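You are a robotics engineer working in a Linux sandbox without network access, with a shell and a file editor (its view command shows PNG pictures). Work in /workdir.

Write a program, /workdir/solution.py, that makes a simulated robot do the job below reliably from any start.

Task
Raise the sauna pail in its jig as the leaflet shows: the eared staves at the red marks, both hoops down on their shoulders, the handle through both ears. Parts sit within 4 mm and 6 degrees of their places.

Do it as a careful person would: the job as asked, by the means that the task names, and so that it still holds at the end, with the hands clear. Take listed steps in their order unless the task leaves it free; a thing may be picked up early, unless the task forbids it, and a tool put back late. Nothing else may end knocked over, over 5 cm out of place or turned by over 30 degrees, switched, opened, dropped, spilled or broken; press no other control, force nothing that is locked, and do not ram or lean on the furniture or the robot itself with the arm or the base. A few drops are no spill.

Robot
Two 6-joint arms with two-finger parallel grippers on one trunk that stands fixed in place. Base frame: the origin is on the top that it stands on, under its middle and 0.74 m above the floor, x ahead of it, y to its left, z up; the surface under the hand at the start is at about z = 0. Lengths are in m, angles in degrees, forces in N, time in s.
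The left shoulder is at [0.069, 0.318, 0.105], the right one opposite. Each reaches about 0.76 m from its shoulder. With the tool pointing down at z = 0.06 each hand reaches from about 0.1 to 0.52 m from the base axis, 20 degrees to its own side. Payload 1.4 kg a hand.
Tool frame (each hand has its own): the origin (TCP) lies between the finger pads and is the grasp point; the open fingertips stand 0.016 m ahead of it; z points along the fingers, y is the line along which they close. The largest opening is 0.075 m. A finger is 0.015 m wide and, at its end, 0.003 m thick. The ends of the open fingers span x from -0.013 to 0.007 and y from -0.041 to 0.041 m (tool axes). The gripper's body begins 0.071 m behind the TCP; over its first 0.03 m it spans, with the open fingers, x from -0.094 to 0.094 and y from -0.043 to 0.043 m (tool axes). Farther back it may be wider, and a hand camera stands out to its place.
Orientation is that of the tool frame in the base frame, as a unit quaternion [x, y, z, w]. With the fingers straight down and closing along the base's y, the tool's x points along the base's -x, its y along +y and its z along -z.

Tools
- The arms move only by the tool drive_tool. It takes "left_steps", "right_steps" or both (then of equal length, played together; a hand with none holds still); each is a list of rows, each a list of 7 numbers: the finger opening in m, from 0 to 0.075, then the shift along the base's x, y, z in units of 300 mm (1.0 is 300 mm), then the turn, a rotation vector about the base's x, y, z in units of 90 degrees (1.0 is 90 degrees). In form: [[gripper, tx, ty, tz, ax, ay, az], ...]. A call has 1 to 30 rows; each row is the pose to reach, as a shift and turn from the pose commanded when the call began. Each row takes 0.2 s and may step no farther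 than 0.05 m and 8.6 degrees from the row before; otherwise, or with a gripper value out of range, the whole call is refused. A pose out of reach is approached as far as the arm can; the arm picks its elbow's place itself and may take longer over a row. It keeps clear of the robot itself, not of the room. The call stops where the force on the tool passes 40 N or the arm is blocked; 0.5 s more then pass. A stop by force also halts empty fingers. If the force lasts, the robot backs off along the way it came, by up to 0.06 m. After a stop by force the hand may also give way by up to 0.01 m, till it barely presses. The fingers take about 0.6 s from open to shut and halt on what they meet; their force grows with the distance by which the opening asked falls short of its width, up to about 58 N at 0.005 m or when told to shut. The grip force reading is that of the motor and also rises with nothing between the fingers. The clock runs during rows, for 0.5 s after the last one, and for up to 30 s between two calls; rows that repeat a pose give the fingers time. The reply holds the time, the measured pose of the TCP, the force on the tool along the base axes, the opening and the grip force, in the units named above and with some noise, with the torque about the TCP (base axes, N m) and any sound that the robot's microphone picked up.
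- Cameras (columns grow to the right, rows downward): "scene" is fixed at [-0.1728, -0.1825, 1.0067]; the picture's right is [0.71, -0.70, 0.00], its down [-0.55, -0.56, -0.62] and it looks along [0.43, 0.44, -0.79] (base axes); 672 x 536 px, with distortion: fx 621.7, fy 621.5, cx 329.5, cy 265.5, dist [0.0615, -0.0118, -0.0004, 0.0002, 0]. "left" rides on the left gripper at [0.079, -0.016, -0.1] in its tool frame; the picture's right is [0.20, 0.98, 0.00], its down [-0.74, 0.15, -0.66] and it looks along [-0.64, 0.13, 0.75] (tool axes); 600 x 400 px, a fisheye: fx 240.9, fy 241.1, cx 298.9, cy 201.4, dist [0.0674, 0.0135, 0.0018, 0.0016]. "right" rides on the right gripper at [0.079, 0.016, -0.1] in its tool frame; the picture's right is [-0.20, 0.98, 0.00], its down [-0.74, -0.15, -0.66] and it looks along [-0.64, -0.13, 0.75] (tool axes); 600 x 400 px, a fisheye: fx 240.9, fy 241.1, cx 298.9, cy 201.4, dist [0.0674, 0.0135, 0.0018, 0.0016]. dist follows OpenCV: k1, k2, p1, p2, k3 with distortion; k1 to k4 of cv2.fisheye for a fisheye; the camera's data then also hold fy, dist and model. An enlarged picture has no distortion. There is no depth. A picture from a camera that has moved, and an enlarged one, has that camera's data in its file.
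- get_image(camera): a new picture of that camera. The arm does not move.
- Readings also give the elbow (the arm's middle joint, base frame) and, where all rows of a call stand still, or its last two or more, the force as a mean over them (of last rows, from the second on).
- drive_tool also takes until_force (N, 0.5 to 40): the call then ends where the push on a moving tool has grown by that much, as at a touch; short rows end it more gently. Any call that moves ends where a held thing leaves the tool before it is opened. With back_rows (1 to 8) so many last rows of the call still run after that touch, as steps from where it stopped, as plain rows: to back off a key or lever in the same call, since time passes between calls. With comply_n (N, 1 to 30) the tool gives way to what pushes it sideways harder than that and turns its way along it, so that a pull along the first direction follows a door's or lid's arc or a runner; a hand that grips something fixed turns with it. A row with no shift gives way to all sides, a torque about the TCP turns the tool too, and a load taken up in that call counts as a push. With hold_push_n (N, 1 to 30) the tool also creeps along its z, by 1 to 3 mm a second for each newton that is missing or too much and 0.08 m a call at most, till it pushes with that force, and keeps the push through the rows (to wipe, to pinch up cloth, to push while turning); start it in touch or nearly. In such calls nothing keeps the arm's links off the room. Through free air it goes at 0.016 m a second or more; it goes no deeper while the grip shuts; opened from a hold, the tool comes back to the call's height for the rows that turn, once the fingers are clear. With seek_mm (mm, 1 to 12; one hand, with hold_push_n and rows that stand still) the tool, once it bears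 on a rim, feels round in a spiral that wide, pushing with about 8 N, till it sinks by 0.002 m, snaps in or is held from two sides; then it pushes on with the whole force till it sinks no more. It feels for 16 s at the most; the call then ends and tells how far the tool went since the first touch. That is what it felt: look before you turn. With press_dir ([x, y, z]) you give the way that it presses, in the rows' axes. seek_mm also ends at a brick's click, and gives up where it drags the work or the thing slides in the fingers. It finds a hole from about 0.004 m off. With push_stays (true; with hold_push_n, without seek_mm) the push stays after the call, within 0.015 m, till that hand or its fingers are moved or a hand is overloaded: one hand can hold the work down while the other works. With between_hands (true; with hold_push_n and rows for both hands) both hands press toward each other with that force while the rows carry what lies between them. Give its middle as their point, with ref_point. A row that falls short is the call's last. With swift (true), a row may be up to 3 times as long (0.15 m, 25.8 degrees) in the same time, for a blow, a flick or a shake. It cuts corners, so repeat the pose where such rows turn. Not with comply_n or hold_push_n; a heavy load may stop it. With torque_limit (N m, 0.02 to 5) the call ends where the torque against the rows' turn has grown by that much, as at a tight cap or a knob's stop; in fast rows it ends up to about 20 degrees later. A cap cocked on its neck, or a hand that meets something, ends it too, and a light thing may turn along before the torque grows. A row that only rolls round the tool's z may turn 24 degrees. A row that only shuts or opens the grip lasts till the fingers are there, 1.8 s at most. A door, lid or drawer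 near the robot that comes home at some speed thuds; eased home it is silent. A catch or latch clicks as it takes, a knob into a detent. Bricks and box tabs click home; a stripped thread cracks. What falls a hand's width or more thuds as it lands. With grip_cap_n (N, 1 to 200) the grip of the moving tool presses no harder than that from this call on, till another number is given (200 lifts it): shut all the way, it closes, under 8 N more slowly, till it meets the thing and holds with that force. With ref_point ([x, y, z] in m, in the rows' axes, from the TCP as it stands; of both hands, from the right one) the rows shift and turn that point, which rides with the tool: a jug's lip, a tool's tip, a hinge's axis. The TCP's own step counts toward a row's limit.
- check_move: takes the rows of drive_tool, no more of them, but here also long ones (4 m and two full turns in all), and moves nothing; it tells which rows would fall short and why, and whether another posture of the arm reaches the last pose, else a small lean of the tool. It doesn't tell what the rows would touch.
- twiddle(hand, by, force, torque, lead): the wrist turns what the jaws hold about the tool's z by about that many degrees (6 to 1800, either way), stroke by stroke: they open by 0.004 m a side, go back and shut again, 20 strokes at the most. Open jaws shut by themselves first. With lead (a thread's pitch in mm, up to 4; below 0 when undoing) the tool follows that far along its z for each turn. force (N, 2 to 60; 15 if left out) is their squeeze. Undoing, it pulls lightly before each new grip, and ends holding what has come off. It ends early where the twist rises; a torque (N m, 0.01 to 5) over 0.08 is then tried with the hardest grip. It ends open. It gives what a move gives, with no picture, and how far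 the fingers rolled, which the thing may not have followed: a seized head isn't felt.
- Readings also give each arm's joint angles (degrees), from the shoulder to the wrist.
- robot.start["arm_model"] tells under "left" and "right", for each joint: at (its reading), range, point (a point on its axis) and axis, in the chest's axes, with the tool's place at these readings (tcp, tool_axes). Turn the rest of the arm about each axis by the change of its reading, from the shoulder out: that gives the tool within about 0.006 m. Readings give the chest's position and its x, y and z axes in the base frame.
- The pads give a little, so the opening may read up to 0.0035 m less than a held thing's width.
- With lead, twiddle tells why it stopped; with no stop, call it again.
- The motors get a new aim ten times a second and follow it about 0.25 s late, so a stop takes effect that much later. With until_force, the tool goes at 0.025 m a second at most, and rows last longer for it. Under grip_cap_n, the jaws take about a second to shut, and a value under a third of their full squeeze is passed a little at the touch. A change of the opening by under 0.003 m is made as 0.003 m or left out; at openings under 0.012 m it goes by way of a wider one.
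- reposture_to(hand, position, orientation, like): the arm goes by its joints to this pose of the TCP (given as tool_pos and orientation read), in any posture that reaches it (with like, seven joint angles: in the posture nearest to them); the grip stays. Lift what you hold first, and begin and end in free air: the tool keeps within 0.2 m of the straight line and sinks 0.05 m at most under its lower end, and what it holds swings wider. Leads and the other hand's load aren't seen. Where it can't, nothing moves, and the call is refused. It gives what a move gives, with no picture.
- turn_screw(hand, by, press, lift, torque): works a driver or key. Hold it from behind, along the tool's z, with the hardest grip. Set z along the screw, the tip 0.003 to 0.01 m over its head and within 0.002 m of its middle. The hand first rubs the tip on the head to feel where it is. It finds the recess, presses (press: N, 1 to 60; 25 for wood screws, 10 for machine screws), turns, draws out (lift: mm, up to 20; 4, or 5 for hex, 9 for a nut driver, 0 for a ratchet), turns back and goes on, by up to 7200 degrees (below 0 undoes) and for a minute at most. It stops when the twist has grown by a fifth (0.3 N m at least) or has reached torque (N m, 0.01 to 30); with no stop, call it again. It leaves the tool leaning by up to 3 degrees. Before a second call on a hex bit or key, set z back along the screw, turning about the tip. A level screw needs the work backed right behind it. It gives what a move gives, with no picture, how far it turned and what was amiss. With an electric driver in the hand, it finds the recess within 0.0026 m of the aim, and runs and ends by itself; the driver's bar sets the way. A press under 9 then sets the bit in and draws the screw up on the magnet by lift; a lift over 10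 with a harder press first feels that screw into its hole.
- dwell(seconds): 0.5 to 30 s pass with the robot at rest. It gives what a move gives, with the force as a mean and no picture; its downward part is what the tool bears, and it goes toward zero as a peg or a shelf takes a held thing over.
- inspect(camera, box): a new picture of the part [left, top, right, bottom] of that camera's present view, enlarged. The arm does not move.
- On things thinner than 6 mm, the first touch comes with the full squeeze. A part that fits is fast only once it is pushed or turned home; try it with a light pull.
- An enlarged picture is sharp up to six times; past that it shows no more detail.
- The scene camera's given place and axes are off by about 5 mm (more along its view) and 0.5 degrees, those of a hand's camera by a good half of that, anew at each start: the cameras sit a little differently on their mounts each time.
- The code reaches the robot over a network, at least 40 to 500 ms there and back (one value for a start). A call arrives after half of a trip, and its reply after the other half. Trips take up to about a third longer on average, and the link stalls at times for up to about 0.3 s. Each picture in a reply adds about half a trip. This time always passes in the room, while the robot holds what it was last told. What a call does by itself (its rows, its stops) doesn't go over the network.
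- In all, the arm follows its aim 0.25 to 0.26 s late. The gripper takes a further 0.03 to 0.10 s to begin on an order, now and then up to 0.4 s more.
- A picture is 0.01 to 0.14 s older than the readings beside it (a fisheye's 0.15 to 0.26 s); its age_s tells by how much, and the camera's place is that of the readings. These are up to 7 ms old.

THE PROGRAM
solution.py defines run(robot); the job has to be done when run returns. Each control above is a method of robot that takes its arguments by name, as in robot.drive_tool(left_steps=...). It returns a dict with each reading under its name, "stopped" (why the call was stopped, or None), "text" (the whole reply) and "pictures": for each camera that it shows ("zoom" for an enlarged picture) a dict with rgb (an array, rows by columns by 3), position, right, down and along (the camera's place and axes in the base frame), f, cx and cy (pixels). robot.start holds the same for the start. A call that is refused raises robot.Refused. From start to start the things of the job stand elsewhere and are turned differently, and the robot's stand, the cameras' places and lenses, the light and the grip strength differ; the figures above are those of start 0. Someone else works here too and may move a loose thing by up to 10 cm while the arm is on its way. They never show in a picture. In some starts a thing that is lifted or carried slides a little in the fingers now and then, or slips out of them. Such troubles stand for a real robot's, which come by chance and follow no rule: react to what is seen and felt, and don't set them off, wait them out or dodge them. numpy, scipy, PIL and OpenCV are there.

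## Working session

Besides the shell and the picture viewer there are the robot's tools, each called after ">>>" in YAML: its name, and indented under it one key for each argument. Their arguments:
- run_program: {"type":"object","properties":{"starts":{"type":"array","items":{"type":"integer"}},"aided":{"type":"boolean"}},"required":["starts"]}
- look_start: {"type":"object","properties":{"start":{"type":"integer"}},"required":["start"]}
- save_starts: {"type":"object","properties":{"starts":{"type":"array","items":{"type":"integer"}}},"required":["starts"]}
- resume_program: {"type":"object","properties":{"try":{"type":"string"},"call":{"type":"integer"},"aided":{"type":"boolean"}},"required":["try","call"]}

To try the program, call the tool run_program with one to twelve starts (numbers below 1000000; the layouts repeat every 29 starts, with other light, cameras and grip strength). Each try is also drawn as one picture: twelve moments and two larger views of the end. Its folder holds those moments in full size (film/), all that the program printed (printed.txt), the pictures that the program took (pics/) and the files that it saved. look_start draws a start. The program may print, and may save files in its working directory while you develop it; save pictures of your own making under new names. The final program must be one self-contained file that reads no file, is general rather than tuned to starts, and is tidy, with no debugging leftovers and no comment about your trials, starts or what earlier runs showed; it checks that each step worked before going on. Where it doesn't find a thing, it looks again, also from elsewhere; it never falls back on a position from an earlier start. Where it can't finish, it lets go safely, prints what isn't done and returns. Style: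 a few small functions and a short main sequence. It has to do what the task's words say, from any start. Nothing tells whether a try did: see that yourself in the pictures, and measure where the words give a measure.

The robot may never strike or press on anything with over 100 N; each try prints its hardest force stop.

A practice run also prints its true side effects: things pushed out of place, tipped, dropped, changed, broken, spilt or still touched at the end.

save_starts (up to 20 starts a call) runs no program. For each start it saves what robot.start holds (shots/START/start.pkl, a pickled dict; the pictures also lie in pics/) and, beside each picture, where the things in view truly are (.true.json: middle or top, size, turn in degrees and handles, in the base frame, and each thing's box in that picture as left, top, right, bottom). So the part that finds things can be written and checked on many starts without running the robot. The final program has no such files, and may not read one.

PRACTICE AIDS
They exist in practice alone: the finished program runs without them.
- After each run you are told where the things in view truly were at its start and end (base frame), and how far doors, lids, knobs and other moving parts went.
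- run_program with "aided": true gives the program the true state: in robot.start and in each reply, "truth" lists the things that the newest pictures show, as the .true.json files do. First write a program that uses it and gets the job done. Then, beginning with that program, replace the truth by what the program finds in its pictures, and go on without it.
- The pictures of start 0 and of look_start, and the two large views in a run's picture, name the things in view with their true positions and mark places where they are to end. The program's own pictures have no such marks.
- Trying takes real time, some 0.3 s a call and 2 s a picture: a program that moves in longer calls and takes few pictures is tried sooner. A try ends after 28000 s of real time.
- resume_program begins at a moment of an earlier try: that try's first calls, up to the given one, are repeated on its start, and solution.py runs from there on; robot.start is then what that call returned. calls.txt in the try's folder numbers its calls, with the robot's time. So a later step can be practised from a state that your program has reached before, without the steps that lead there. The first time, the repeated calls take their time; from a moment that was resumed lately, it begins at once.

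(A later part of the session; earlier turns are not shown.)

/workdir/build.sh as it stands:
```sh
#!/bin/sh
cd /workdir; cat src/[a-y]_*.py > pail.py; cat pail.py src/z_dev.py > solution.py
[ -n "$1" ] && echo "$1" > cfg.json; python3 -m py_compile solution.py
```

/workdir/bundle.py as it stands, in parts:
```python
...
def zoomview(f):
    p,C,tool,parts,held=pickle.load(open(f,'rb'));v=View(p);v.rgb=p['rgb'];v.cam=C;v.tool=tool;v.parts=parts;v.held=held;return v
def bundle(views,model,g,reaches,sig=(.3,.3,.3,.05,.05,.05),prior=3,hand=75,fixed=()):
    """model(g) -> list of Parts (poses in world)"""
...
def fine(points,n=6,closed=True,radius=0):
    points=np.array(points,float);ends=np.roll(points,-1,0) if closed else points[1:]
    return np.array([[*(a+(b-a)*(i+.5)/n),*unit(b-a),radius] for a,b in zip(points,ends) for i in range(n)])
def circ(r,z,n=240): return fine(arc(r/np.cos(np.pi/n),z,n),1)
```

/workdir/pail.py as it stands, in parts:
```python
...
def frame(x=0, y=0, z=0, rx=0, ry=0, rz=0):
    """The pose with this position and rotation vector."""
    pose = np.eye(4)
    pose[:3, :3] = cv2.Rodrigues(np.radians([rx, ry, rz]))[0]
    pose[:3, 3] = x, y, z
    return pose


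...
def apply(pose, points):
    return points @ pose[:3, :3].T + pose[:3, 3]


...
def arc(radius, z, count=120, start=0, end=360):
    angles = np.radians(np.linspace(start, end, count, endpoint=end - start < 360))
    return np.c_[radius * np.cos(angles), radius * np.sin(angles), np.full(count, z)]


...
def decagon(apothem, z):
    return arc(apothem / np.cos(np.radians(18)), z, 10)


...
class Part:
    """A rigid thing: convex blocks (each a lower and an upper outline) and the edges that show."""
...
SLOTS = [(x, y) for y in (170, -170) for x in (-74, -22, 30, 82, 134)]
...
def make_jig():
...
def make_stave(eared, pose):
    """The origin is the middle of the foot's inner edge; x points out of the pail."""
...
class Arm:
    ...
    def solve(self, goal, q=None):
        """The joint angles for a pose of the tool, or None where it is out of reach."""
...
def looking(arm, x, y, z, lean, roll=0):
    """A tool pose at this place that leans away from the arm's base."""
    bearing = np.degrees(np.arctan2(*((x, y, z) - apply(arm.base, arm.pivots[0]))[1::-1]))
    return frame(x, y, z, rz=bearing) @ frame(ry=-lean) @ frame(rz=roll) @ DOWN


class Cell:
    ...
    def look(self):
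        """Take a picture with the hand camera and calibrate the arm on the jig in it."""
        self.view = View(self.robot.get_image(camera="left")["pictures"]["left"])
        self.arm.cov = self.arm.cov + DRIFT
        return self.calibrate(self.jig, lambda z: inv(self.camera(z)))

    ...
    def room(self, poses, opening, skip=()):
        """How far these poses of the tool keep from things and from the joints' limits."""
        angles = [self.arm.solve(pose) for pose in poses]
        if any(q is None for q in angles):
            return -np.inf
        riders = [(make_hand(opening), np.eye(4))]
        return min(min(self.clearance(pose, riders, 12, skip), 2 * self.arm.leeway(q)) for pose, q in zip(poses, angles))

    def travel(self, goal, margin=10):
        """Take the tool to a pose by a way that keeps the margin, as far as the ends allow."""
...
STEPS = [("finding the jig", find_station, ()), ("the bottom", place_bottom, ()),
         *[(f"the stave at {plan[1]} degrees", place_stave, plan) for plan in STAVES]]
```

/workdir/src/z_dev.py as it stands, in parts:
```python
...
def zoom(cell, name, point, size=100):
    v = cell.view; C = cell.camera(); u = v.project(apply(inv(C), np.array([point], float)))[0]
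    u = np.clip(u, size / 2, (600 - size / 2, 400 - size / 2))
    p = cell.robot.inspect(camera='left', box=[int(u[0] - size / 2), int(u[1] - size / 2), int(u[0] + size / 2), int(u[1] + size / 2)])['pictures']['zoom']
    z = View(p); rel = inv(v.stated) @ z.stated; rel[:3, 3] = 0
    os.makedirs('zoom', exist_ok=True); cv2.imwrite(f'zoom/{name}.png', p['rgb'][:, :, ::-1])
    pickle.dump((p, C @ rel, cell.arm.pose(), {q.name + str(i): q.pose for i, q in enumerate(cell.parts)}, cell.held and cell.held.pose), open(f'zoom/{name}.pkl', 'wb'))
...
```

View /workdir/v/a.png

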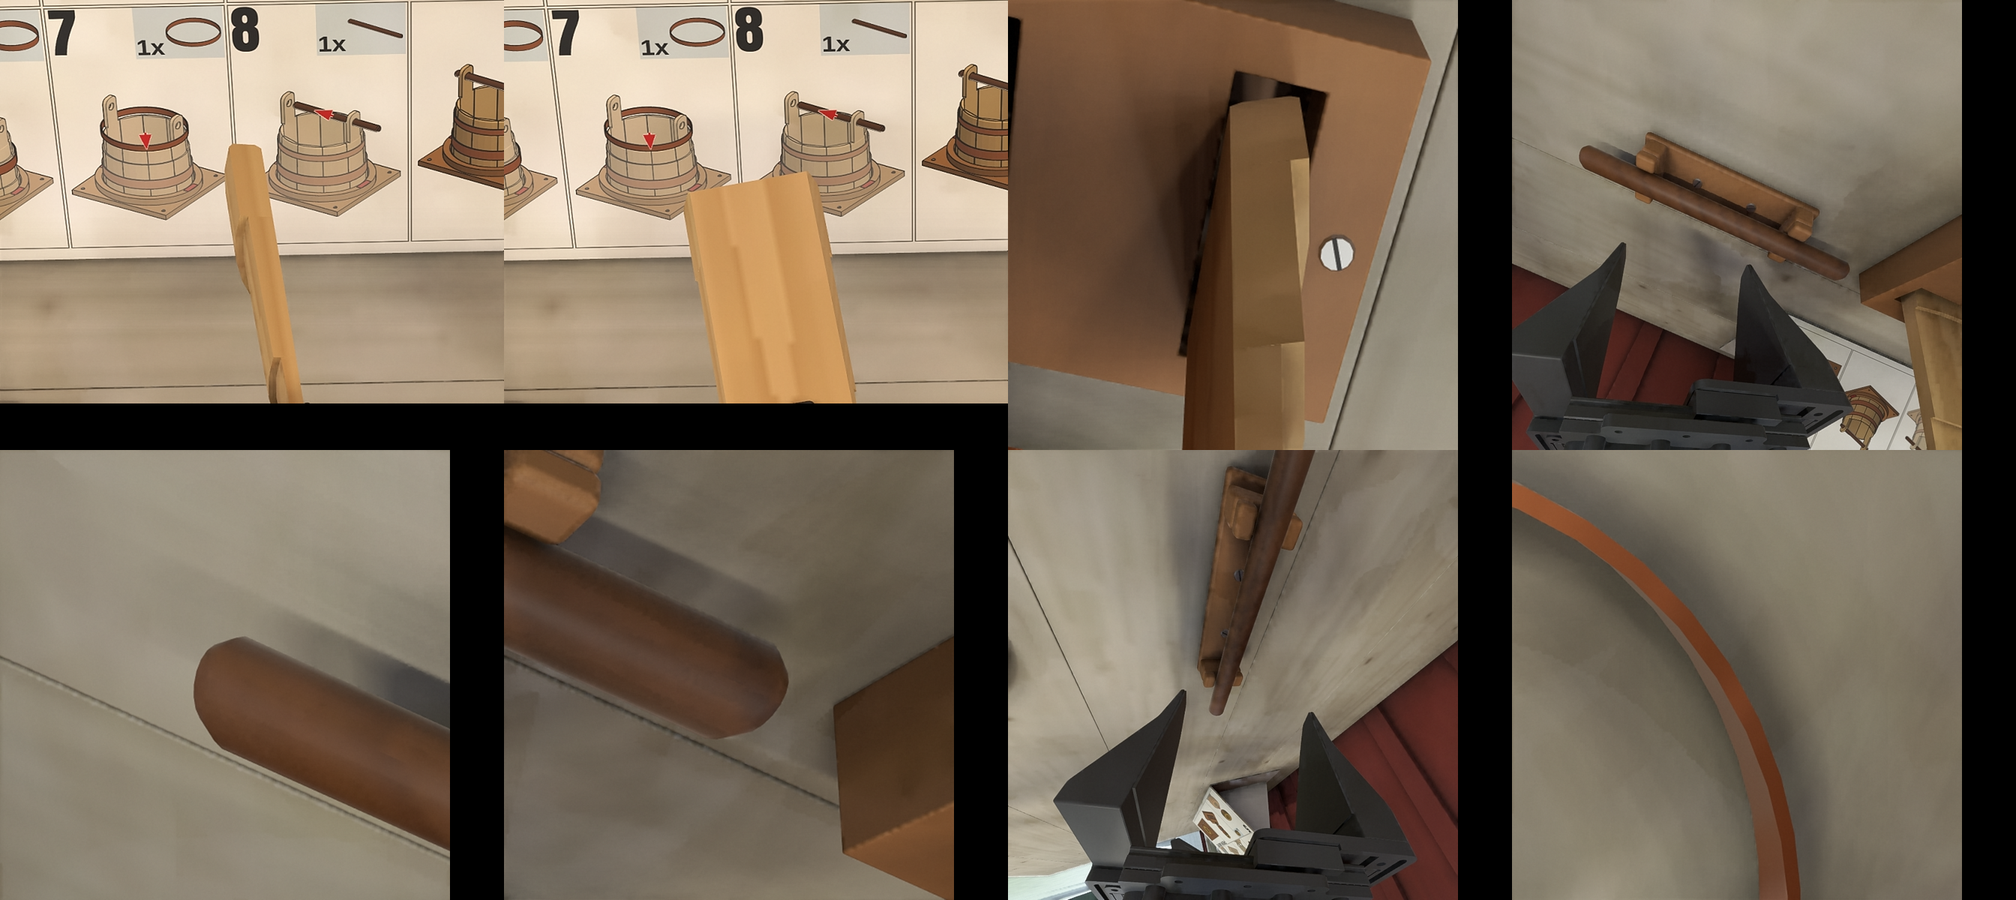

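```bash
cd /workdir; python3 - <<'EOF'
import cv2,numpy as np
z='runs/013_start10/zoom/'
f=lambda n,y,x,h,w,k:cv2.resize(cv2.imread(z+n)[y:y+h,x:x+w],None,fx=k,fy=k,interpolation=cv2.INTER_CUBIC)
cv2.imwrite('v/a.png',np.hstack([f('sfoot0.png',180,280,150,110,4),f('sfoot1.png',210,225,150,210,4),f('held0.png',100,270,150,150,4)]))
EOF
```

```text
(no output)
```

View /workdir/v/a.png

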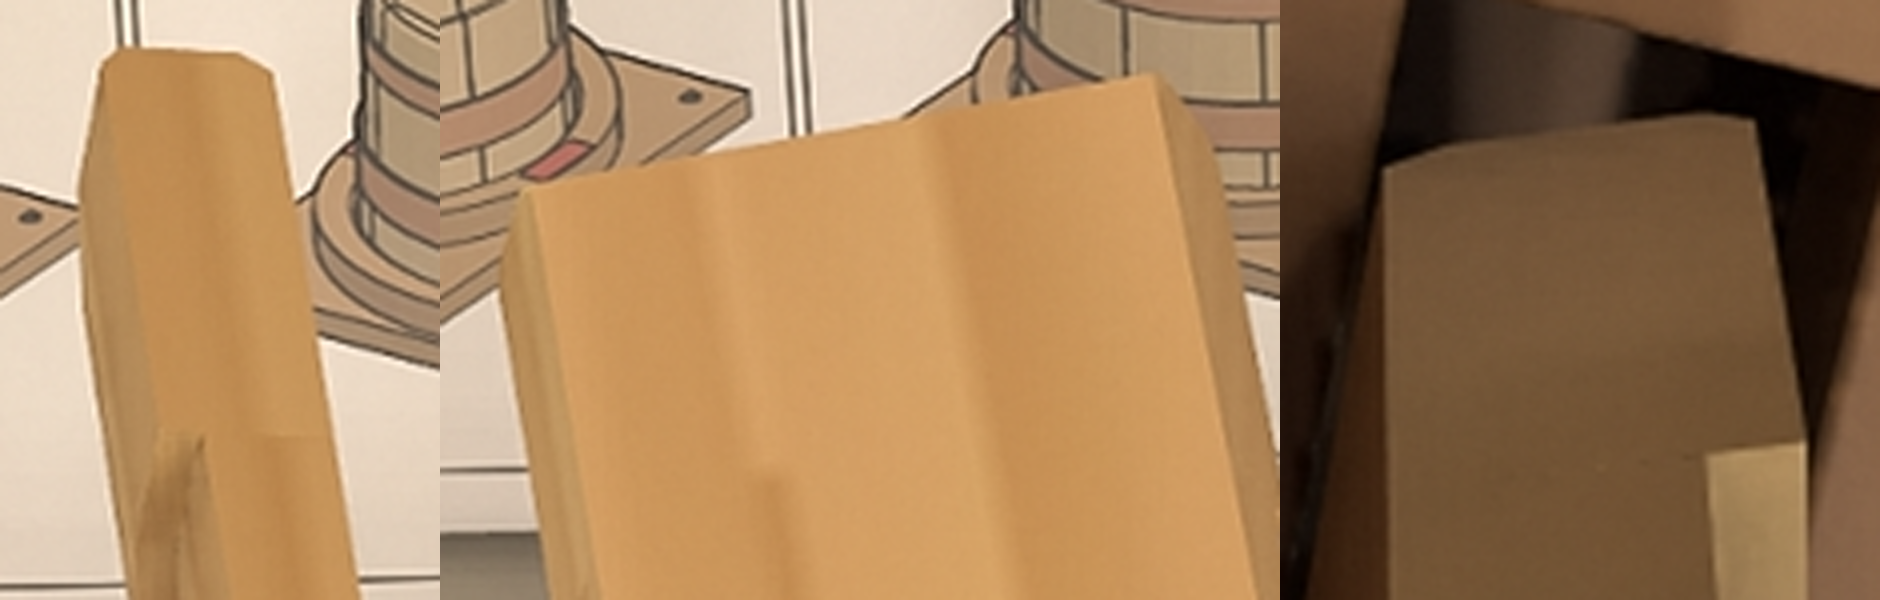

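```bash
cd /workdir; cat > b_parts.py <<'EOF'
from bundle import *
import glob
def V(n,r='013'): return [zoomview(f) for f in sorted(glob.glob(f'runs/{r}_start10/zoom/{n}*.pkl'))]
def hoop(g):
    B=[[np.r_[arc(g['Ri']+.15,z,2,a,a+6),arc(g['Ro']-.1,z,2,a+6,a)] for z in(0,g['h'])] for a in range(0,360,6)]
    return [Part('h',B,[circ(g[r],z) for r in('Ri','Ro') for z in(0,g['h'])],frame(g['x'],g['y']))]
R=[2.5,2,1.5,1,.7,.5,.4,.4]
g,X,i1=bundle(V('broad'),hoop,dict(x=-35,y=322,Ri=78.6,Ro=81.2,h=22),R,fixed=['h']);print(X)
g,X,i2=bundle(V('narrow'),hoop,dict(x=-69,y=-350,Ri=75.4,Ro=77.8,h=14),R,fixed=['h']);print(X)
def bot(g):
    B=[(decagon(g['A'],0),decagon(g['A'],g['t'])),(arc(g['kr'],g['t'],24),arc(g['kr'],g['kh'],24))]
    E=[fine(B[0][0],14),fine(B[0][1],14),circ(g['kr'],g['kh'],48),circ(g['kr'],g['t'],48)]+[fine([(0,0,14),(0,0,48)],20,False,s*g['kr']) for s in(1,-1)]
    return [Part('b',B,E,frame(g['x'],g['y'],g['z'],rz=g['yaw']))]
g,X,i3=bundle(V('bot','011')+V('knob','011')+V('ring_top','011'),bot,dict(x=2.2,y=.3,z=22,yaw=-.3,A=65.6,t=12,kr=10,kh=50),R,fixed=['z'],sig=(.15,.15,.15,.03,.03,.03));print(X)
def handle(g):
    end=lambda y,r:arc(r,y,32)[:,[0,2,1]]
    B=[(end(-g['l'],g['r']),end(g['l'],g['r'])),(end(-g['L'],g['r2']),end(g['L'],g['r2']))]
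    E=[fine([(0,-86,0),(0,86,0)],100,False,s*g['r']) for s in(1,-1)]+[fine(end(s*g['L'],g['r2']),1) for s in(1,-1)]
    return [Part('h',B,E,frame(g['x'],g['y'],27,rz=g['yaw']))]
g,X,i4=bundle(V('handle'),handle,dict(x=140,y=-325,yaw=0,r=7,r2=5,l=88,L=90),R,fixed=['l','L']);print(X)
cv2.imwrite('v/a.png',np.hstack([cv2.resize(i,None,fx=.75,fy=.75) for i in(i1[2],i3[0],i4[1],i4[3])]))
EOF
python3 b_parts.py
cat > x_metro.py <<'EOF'
def metro(cell):
    arm=cell.arm
    for i,(P,s) in enumerate([((-90,170,165,25,-20),0),((-74,170,150,8,60),0),((-80,-170,165,25,25),5),((-74,-170,150,15,-60),5),
          ((90,130,215,45,0),4),((80,110,190,40,50),4),((90,-120,215,50,0),9),((80,-110,190,45,-40),9),((-20,170,160,30,110),0)]):
        if arm.solve(looking(arm,*P)) is None or cell.room([looking(arm,*P)],75)<6: print('skip',i);continue
        cell.travel(looking(arm,*P));cell.look();st=cell.staves[s]
        zoom(cell,f'st{s}_{i}a',apply(st.pose,np.array([5,0,90.])),220)
        zoom(cell,f'st{s}_{i}b',apply(st.pose,np.array([5,0,165. if s in(4,9) else 110])),110)
STEPS[1:]=[('metro',metro,())]
EOF
./build.sh
```

```text
inl 0.92 x=-34.55(0.17) y=322.05(0.18) Ri=78.93(0.08) Ro=80.69(0.08)
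[[-0.08  0.14 -0.46 -0.02 -0.02 -0.02]
 [-0.28  0.05 -0.2   0.02 -0.03 -0.02]
 [ 0.2   0.38 -0.11  0.1   0.01  0.01]
 [ 0.29 -0.12 -0.4   0.05  0.01 -0.  ]]
inl 0.93 x=-67.95(0.18) y=-350.24(0.18) Ri=75.76(0.08) Ro=77.55(0.09)
[[ 0.34 -0.29  0.24  0.17  0.16  0.16]
 [ 0.47 -0.17 -0.28  0.08  0.07  0.05]
 [-0.5   0.22 -0.63  0.05  0.01  0.03]
 [-0.27 -0.21 -0.02  0.02 -0.02 -0.01]]
inl 0.71 x=2.06(0.07) y=1.04(0.07) yaw=-0.48(0.04) A=65.67(0.04) t=11.29(0.08) kr=11.29(0.02) kh=48.13(0.08)
[[-0.17 -0.21 -0.04  0.06 -0.01 -0.03]
 [-0.05 -0.21  0.03  0.03 -0.02 -0.01]
 [-0.04 -0.06 -0.04  0.02  0.   -0.  ]
 [-0.32  0.07  0.04  0.02 -0.05 -0.03]
 [-0.14 -0.15 -0.29  0.1  -0.02 -0.01]
 [-0.13 -0.34 -0.11  0.03 -0.02 -0.02]
 [-0.42  0.05  0.09  0.01 -0.06 -0.04]]
inl 0.75 x=139.38(0.15) y=-324.44(0.19) yaw=0.01(0.04) r=6.97(0.01) r2=5.11(0.06)
[[ 0.09  0.08 -0.21 -0.    0.02  0.  ]
 [ 0.1  -0.1  -0.05  0.01  0.    0.01]
 [-0.08 -0.12 -0.34  0.01  0.01 -0.  ]
 [-0.03 -0.05  0.08 -0.01  0.01 -0.01]
 [ 0.05 -0.28  0.16  0.02  0.02 -0.  ]
 [ 0.47  0.09  0.11 -0.01  0.01  0.03]]
```

>>> resume_program:
  try: "010_start10"
  call: 10

```text
start 10: the program ran to its end; ended at 80 s after 34 calls; force stops 0; side effects: none; picture: runs/014_start10/film.png
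truly, at the start (base frame, m): pail bottom middle [0.575, 0.64, 0.025], turned -85.0 degrees; plain stave middle [0.226, 0.52, 0.069], turned -90.0 degrees; plain stave middle [0.278, 0.52, 0.069], turned -90.0 degrees; plain stave middle [0.33, 0.52, 0.069], turned -90.0 degrees; plain stave middle [0.382, 0.52, 0.069], turned -90.0 degrees; eared stave middle [0.434, 0.519, 0.1], turned -90.0 degrees; plain stave middle [0.226, 0.18, 0.069], turned -90.0 degrees; plain stave middle [0.278, 0.18, 0.069], turned -90.0 degrees; plain stave middle [0.33, 0.18, 0.069], turned -90.0 degrees; plain stave middle [0.382, 0.18, 0.069], turned -90.0 degrees; eared stave middle [0.434, 0.18, 0.1], turned -90.0 degrees; broad hoop middle [0.265, 0.672, 0.011], turned -87.0 degrees; narrow hoop middle [0.231, 0.0, 0.007], turned -75.0 degrees; pail handle middle [0.44, 0.025, 0.027], turned -90.0 degrees; new leather middle [0.3, -0.365, 0.008], turned -90.0 degrees; new leather middle [0.25, -0.44, 0.008], turned -90.0 degrees
truly, at the end (base frame, m): pail bottom middle [0.575, 0.64, 0.025], turned -85.0 degrees; plain stave middle [0.226, 0.52, 0.069], turned -90.0 degrees; plain stave middle [0.278, 0.52, 0.069], turned -90.0 degrees; plain stave middle [0.33, 0.52, 0.069], turned -90.0 degrees; plain stave middle [0.382, 0.52, 0.069], turned -90.0 degrees; eared stave middle [0.434, 0.519, 0.1], turned -90.0 degrees; plain stave middle [0.226, 0.18, 0.069], turned -90.0 degrees; plain stave middle [0.278, 0.18, 0.069], turned -90.0 degrees; plain stave middle [0.33, 0.18, 0.069], turned -90.0 degrees; plain stave middle [0.382, 0.18, 0.069], turned -90.0 degrees; eared stave middle [0.434, 0.18, 0.1], turned -90.0 degrees; broad hoop middle [0.265, 0.672, 0.011],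 turned -87.0 degrees; narrow hoop middle [0.231, 0.0, 0.007], turned -75.0 degrees; pail handle middle [0.44, 0.025, 0.027], turned -90.0 degrees; new leather middle [0.3, -0.365, 0.008], turned -90.0 degrees; new leather middle [0.25, -0.44, 0.008], turned -90.0 degrees
== 1 metro: call 10, 0s
   route 20 rows 0.0s
   [12] jig 0.87 n411 [-0.17 -0.33  0.25  0.03 -0.11  0.05]
   route 17 rows 0.0s
   [16] jig 0.91 n208 [-0.74 -0.32 -0.15 -0.08  0.17 -0.09]
   route 43 rows 0.1s
   [21] jig 0.81 n857 [ 1.14  0.86 -0.15 -0.32  0.04 -0.06]
   route 20 rows 0.4s
   [25] jig 0.87 n303 [-0.33  0.09 -0.15  0.1   0.05  0.04]
   route 39 rows 0.4s
   [30] jig 0.93 n29 [ 0.09 -0.29  0.06 -0.03 -0.03 -0.03]
   route 10 rows 0.0s
   [34] jig 0.91 n392 [-0.26  0.01 -0.16  0.1   0.06 -0.13]
   route 23 rows 0.0s
   [38] jig 0.00 n6 [0. 0. 0. 0. 0. 0.]
   route 8 rows 0.0s
   [42] jig 0.78 n100 [-0.38 -0.16  0.35 -0.13  0.03  0.03]
skip 8
== end: call 44, 74s
```

```bash
cd /workdir; cat > b_stave.py <<'EOF'
from bundle import *
import glob,sys
def V(n,r='014'): return [zoomview(f) for f in sorted(glob.glob(f'runs/{r}_start10/zoom/{n}*.pkl'))]
def stave(g,ear,pose):
    def sec(R,z,x0=0):
        t=np.tan(np.radians(g['sa']));x=R-66.
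        for i in range(5): y=g['hw']+x*t;x=np.sqrt(R*R-y*y)-66
        a=np.degrees(np.arctan2(y,x+66))
        return np.r_[arc(R,z,9,-a,a)-(66,0,0),[(x0,g['hw']+x0*t,z),(x0,-g['hw']-x0*t,z)]]
    st=[(g['R1'],0,g['H1']),(g['R2'],g['H1'],g['H2']),(g['R3'],g['H2'],g['H3'])]
    B=[(sec(r,a),sec(r,b)) for r,a,b in st]+[(sec(g['R3'],g['H3']),sec(g['R4'],g['H']))]
    E=[fine(sec(r,z)[:9],2,False) for r,a,b in st for z in(a,b) if z]+[fine([l[i],h[i]],20,False) for l,h in B[:3] for i in(0,8,9,10)]+[fine(B[3][1][:9],2,False),fine(B[3][1][[8,9,10,0]],10,False)]
    if ear:
        c=g['ec'];head=[(g['e0'],-g['ew'],g['H']),*[(g['e0'],y-g['ew']+c,g['et']-c+z) for z,y,_ in arc(c,0,5,-90,0)],*[(g['e0'],y+g['ew']-c,g['et']-c+z) for z,y,_ in arc(c,0,5,0,90)],(g['e0'],g['ew'],g['H'])]
        B.append((np.array(head),np.add(head,(g['e1']-g['e0'],0,0))))
        for f in B[-1]: E+=[fine(f[:2],20,False),fine(f[-2:],20,False),fine(f[1:-1],2,False)]
        E+=[fine([(x,y,g['eh']+z) for y,z,_ in arc(g['er'],0,48)],1) for x in(g['e0'],g['e1'])]
    return Part('s',B,E,pose)
others=[make_stave(x==134,frame(x+7.3,y,6,rz=180)) for x,y in SLOTS]
for o in others: o.edges=o.edges[:0]
jig=make_jig();jig.edges=jig.edges[:0]
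def model(g): return [jig]+[stave(g,k in(4,9),frame(g[f'x{k}'],g[f'y{k}'],6,rz=g[f'a{k}'])) if f'x{k}' in g else others[k] for k in range(10)]
g=dict(hw=21.3,sa=18,R1=80.6,R2=77.4,R3=74.2,R4=72,H1=32,H2=92,H3=122.6,H=125,e0=0,e1=7,ew=16,et=187,ec=12,eh=168.5,er=7.5)
for k in(0,4,5,9): g.update({f'x{k}':SLOTS[k][0]+7.3,f'y{k}':SLOTS[k][1],f'a{k}':180})
vs=V('st')
g,X,ims=bundle(vs,model,g,[1.5,1,.7,.5,.4],fixed=['sa']);print(X.std(0))
cv2.imwrite('v/a.png',np.vstack([np.hstack([cv2.resize(ims[i],None,fx=.8,fy=.8) for i in r]) for r in((0,1,5,8),(5-1,7,9,13))]))
EOF
time python3 b_stave.py
```

```text
inl 0.68 hw=21.18(0.03) R1=80.76(0.04) R2=77.72(0.03) R3=74.16(0.02) R4=71.88(0.02) H1=33.11(0.29) H2=92.83(0.21) H3=123.49(0.17) H=126.06(0.17) e0=0.05(0.04) e1=7.03(0.03) ew=16.03(0.03) et=189.76(0.13) ec=9.83(0.15) eh=169.43(0.12) er=7.68(0.02) x0=-66.71(0.14) y0=169.22(0.19) a0=180.27(0.04) x4=140.93(0.27) y4=169.83(0.22) a4=179.57(0.05) x5=-66.61(0.20) y5=-169.13(0.16) a5=180.12(0.04) x9=141.41(0.31) y9=-169.16(0.19) a9=180.28(0.09)
[0.27 0.33 0.25 0.03 0.06 0.12]
real	0m11.963s
user	0m12.555s
sys	0m0.140s
```

View /workdir/v/a.png

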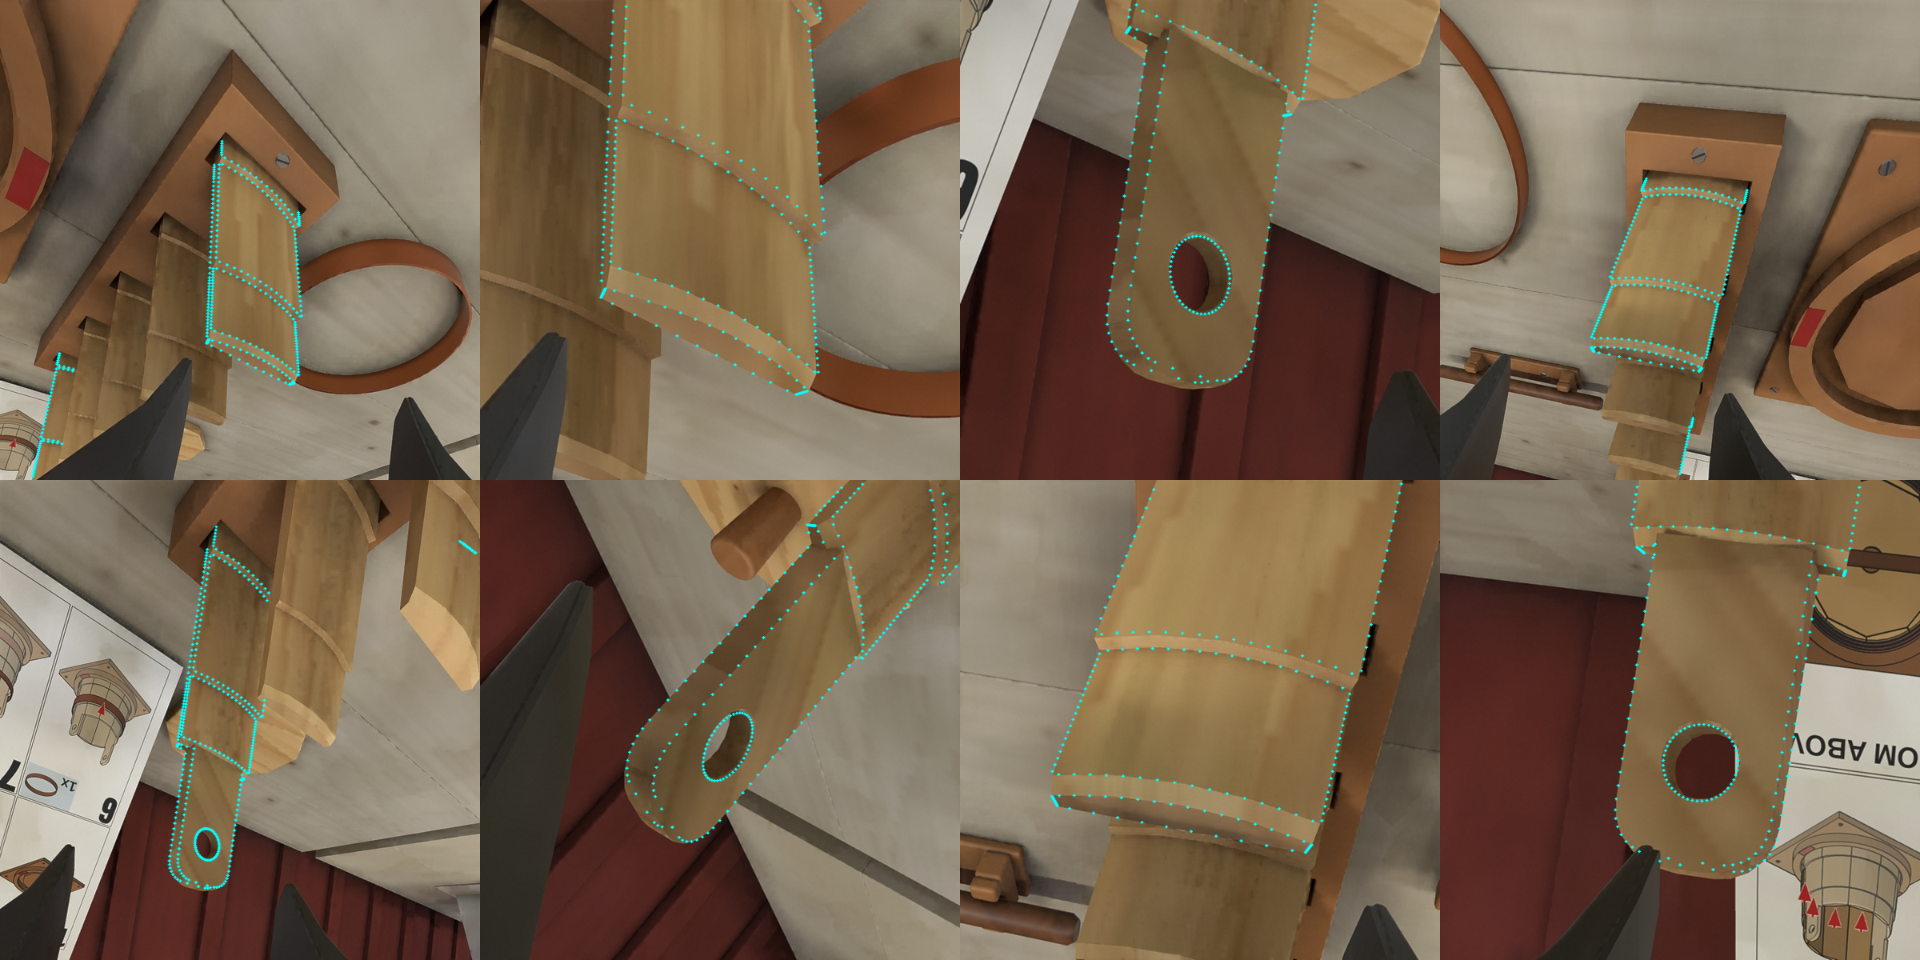

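```bash
cd /workdir; ls; cat cfg.json; cat build.sh; wc -l src/*.py; ls runs
```

```text
AB.pkl
__pycache__
ana1.py
ana2.py
ana3.py
b_jig.py
b_parts.py
b_stave.py
ba0.pkl
ba0.py
ba1.pkl
ba1.py
ba2.py
build.sh
bundle.py
cams.pkl
cfg.json
dev.py
fing.py
fing2.py
geo0.py
kin.py
mont.py
ov.sh
pail.py
pics
runs
scenecams.pkl
shots
solution.py
src
start0
t_g4.py
t_grasp.py
t_grasp2.py
t_grasp3.py
t_leaf.py
t_leaf2.py
t_off.py
t_scene.py
v
vis0.py
x_metro.py
{"keep":0,"resume":"/workdir/runs/010_start10/ck01.pkl","extra":"/workdir/x_metro.py"}
#!/bin/sh
cd /workdir; cat src/[a-y]_*.py > pail.py; cat pail.py src/z_dev.py > solution.py
[ -n "$1" ] && echo "$1" > cfg.json; python3 -m py_compile solution.py
  129 src/a_geo.py
   86 src/b_models.py
  142 src/c_vision.py
  179 src/d_arm.py
   98 src/e_cell.py
   55 src/f_find.py
   99 src/g_job.py
   86 src/z_dev.py
  874 total
003_start10
004_start10
005_start5
006_start10
007_start10
007_start2
008_start10
009_start10
010_start10
011_start10
012_start10
013_start10
014_start10
```

```bash
cd /workdir; cat src/a_geo.py src/b_models.py
```

```text
"""Raise the sauna pail in its jig with the left arm.

Lengths are in mm and angles in degrees. Poses are 4x4 matrices in the jig's frame: the origin
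lies under the jig's middle and the red marks lie on the y axis. Models of the parts are fitted
to the edges in the hand camera's pictures; the same fits keep the arm's own errors calibrated.
"""
import functools
import itertools

import cv2
import numpy as np
from numpy.linalg import inv, norm
from scipy.ndimage import gaussian_filter1d
from scipy.spatial import ConvexHull

RNG = np.random.default_rng(0)


class Trouble(Exception):
    """A step that could not be done."""


# ---------------------------------------------------------------- poses

def frame(x=0, y=0, z=0, rx=0, ry=0, rz=0):
    """The pose with this position and rotation vector."""
    pose = np.eye(4)
    pose[:3, :3] = cv2.Rodrigues(np.radians([rx, ry, rz]))[0]
    pose[:3, 3] = x, y, z
    return pose


def offset(a, b):
    """The shift and the rotation vector that lead from pose b to pose a."""
    turn = cv2.Rodrigues(a[:3, :3] @ b[:3, :3].T)[0].ravel()
    return np.r_[a[:3, 3] - b[:3, 3], np.degrees(turn)]


def moved(pose, step):
    """The pose after a shift and a turn about its own origin, both in the outer axes."""
    result = frame(0, 0, 0, *step[3:]) @ pose
    result[:3, 3] = pose[:3, 3] + step[:3]
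    return result


def apply(pose, points):
    return points @ pose[:3, :3].T + pose[:3, 3]


def unit(vectors):
    return vectors / (norm(vectors, axis=-1, keepdims=True) + 1e-12)


# ---------------------------------------------------------------- shapes

def trace(points, closed=True, radius=0):
    """Samples along a polyline, as rows of position, direction and radius (for a rod's outline)."""
    points = np.array(points, float)
    ends = np.roll(points, -1, axis=0) if closed else points[1:]
    rows = []
    for a, b in zip(points, ends):
        count = int(norm(b - a) / 4) + 1
        rows += [[*(a + (b - a) * (i + 0.5) / count), *unit(b - a), radius] for i in range(count)]
    return np.array(rows)


def arc(radius, z, count=120, start=0, end=360):
    angles = np.radians(np.linspace(start, end, count, endpoint=end - start < 360))
    return np.c_[radius * np.cos(angles), radius * np.sin(angles), np.full(count, z)]


def circle(radius, z):
    return trace(arc(radius, z, max(24, int(radius * 1.6))))


def decagon(apothem, z):
    return arc(apothem / np.cos(np.radians(18)), z, 10)


def rectangle(x0, x1, y0, y1, z):
    return np.array([(x0, y0, z), (x1, y0, z), (x1, y1, z), (x0, y1, z)], float)


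def box(x0, x1, y0, y1, z0, z1):
    return rectangle(x0, x1, y0, y1, z0), rectangle(x0, x1, y0, y1, z1)


def ring(inner, outer, z0, z1):
    """A ring as a list of convex blocks."""
    return [[np.r_[arc(inner + 0.4, z, 2, a, a + 15), arc(outer, z, 2, a + 15, a)] for z in (z0, z1)]
            for a in range(0, 360, 15)]


class Part:
    """A rigid thing: convex blocks (each a lower and an upper outline) and the edges that show."""

    def __init__(self, name, blocks, edges=(), pose=np.eye(4)):
        self.name, self.pose = name, pose
        self.edges = np.vstack([np.zeros((0, 7)), *edges])
        hulls = [np.unique(ConvexHull(np.vstack(b)).equations.round(4), axis=0) for b in blocks]
        self.planes = np.array([np.resize(h, (max(map(len, hulls)), 4)) for h in hulls])
        lines = [line for block in blocks for line in (*block, *zip(*block))]
        wire = np.vstack([np.r_[trace(line, len(line) > 2)[:, :3], line] for line in lines])
        self.wire = wire[np.unique((wire / 2.5).round(), axis=0, return_index=True)[1]]
        self.middle, self.half = (wire.max(0) + wire.min(0)) / 2, np.ptp(wire, axis=0) / 2

    def distance(self, points, limit):
        """The least distance of these points (in the part's frame) from the part, up to a limit."""
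        near = points[(abs(points - self.middle) < self.half + limit).all(1)]
        if not len(near):
            return limit
        return min(limit, (self.planes[..., :3] @ near.T + self.planes[..., 3:]).max(1).min())

    def hides(self, eye, points):
        """Which of the points (in the part's frame) the part hides from the eye."""
        height = self.planes[..., :3] @ eye[:, None] + self.planes[..., 3:] + 0.3
        slope = self.planes[..., :3] @ (points - eye).T + 1e-9
        entry = np.where(slope < 0, -height / slope, 0).max(1)
        leave = np.where(slope > 0, -height / slope, 1).min(1)
        return ((entry > 0) & (entry < np.minimum(leave, 1))).any(0)


def gap(a, pose_a, b, pose_b, limit):
    """The clearance between two parts, up to a limit."""
    a_in_b = inv(pose_b) @ pose_a
    if (abs(apply(a_in_b, a.middle) - b.middle) > b.half + abs(a_in_b[:3, :3]) @ a.half + limit).any():
        return limit
    return min(b.distance(apply(a_in_b, a.wire), limit), a.distance(apply(inv(a_in_b), b.wire), limit))


# ---------------------------------------------------------------- the kit and the hand

FLOOR, PLATFORM, RIM = 12, 22, 28          # the jig's groove floor, middle and ring
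INSIDE, STAVE_TOP, EAR_TOP, HOLE = 66, 125, 187, 168.5
SLOTS = [(x, y) for y in (170, -170) for x in (-74, -22, 30, 82, 134)]
MOUNT = frame(79, -16.4, -100.8)
MOUNT[:3, :3] = [[0.2037, -0.7380, -0.6433], [0.9790, 0.1535, 0.1339], [0, -0.6571, 0.7538]]


def make_jig():
    blocks = [box(-99.5, 99.5, -99.5, 99.5, 0, FLOOR), (decagon(65.6, 0), decagon(65.6, PLATFORM)),
              *ring(82.5, 96, 0, RIM)]
    edges = [trace(blocks[0][1]), trace(blocks[1][1]), circle(96, RIM), circle(83.8, RIM)]
    edges += [trace(rectangle(-16, 16, 84.5 * s, 94.5 * s, RIM)) for s in (1, -1)]
    for y in (170, -170):
        blocks.append(box(-98, 158, y - 35, y + 35, 0, RIM))
        edges.append(trace(blocks[-1][1]))
    edges += [trace(rectangle(x - 8.5, x + 8.5, y - 26.2, y + 26.2, RIM)) for x, y in SLOTS]
    return Part("jig", blocks, edges)


def make_leaflet():
    face = [(0, -210, 0), (0, 210, 0), (140, 210, 270), (140, -210, 270)]
    tent = rectangle(0, 200, -210, 210, 0), rectangle(140, 144, -210, 210, 270)
    return Part("leaflet", [tent], [trace(face)])


def make_stave(eared, pose):
    """The origin is the middle of the foot's inner edge; x points out of the pail."""
    def outline(radius, z):
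        return np.r_[arc(radius, z, 7, -17.9, 17.9), [(INSIDE, 21.3, z), (INSIDE, -21.3, z)]] - (INSIDE, 0, 0)
    steps = [(80.6, 0, 32), (77.4, 32, 92), (74.2, 92, 122.6)]
    blocks = [(outline(r, z0), outline(r, z1)) for r, z0, z1 in steps]
    blocks.append((outline(74.2, 122.6), outline(72, STAVE_TOP)))
    edges = [trace(outline(r, z)[:7], False) for r, z0, z1 in steps for z in (z0, z1)]
    edges += [trace([low[i], high[i]], False) for low, high in blocks[:3] for i in (0, 6, 7, 8)]
    edges += [trace(blocks[0][0][[6, 7, 8, 0]], False), trace(blocks[3][1])]
    if eared:
        head = [(0, -16, STAVE_TOP), *[(0, y, 171 + z) for z, y, _ in arc(16, 0, 9, -90, 90)], (0, 16, STAVE_TOP)]
        blocks.append((np.array(head), np.add(head, (7, 0, 0))))
        edges += [trace(face, False) for face in blocks[-1]]
        edges += [trace([(x, y, HOLE + z) for y, z, _ in arc(7.5, 0, 24)]) for x in (0, 7)]
    return Part("eared stave" if eared else "plain stave", blocks, edges, pose)


def make_bottom():
    blocks = [(decagon(65.5, 0), decagon(65.5, 10)), (arc(10, 10, 12), arc(10, 50, 12))]
    edges = [trace(blocks[0][0]), trace(blocks[0][1]), circle(10, 50)]
    edges += [trace([(0, 0, 12), (0, 0, 48)], False, r) for r in (10, -10)]
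    return Part("bottom", blocks, edges)


def make_hoop(name, inner, height):
    edges = [circle(r, z) for r in (inner, inner + 2.5) for z in (0, height)]
    hoop = Part(name, ring(inner, inner + 2.5, 0, height), edges)
    hoop.inner, hoop.height = inner, height
    return hoop


def make_handle():
    """The origin is the rod's middle; it runs along y."""
    def end(y, radius):
        return arc(radius, y, 16)[:, [0, 2, 1]]
    edges = [trace([(0, -88, 0), (0, 88, 0)], False, r) for r in (7, -7)]
    edges += [trace(end(y, 6)) for y in (-90, 90)]
    return Part("handle", [(end(-90, 7), end(90, 7))], edges)


@functools.cache
def make_hand(opening):
    """The gripper and its camera in the tool's frame."""
    profile = [(16, -8, 5, 3), (1, -21, 5, 5.2), (-14, -33, 5, 8.6), (-26, -50, 5, 13.4),
               (-40, -94, 6, 19.5), (-65, -96, 8, 22)]
    blocks = [box(-96, 8, -43, 43, -101, -65), box(-80, -8, -36, 36, -200, -101),
              box(66, 106, -36, 4, -124, -81), box(-15, 70, -26, -6, -135, -108)]
    edges = []
    for side in (1, -1):
        y = opening / 2
        cuts = [rectangle(x0, x1, side * y, side * (y + thick), z) for z, x0, x1, thick in profile]
        blocks += zip(cuts, cuts[1:])
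        outer = [(4.45, 4.59, 13), (4.51, 6.56, 2), (4.46, 8.79, -10), (4.84, 14.63, -25), (4.94, 21.95, -43)]
        inner = [(-13.58, 1.62, 12), (-21.49, 1.62, 3), (-27.32, 1.62, -6), (-33.44, 1.62, -15)]
        edges += [trace(np.add(line, (0, y, 0)) * (1, side, 1), False) for line in (outer, inner)]
    return Part("hand", blocks, edges)
```

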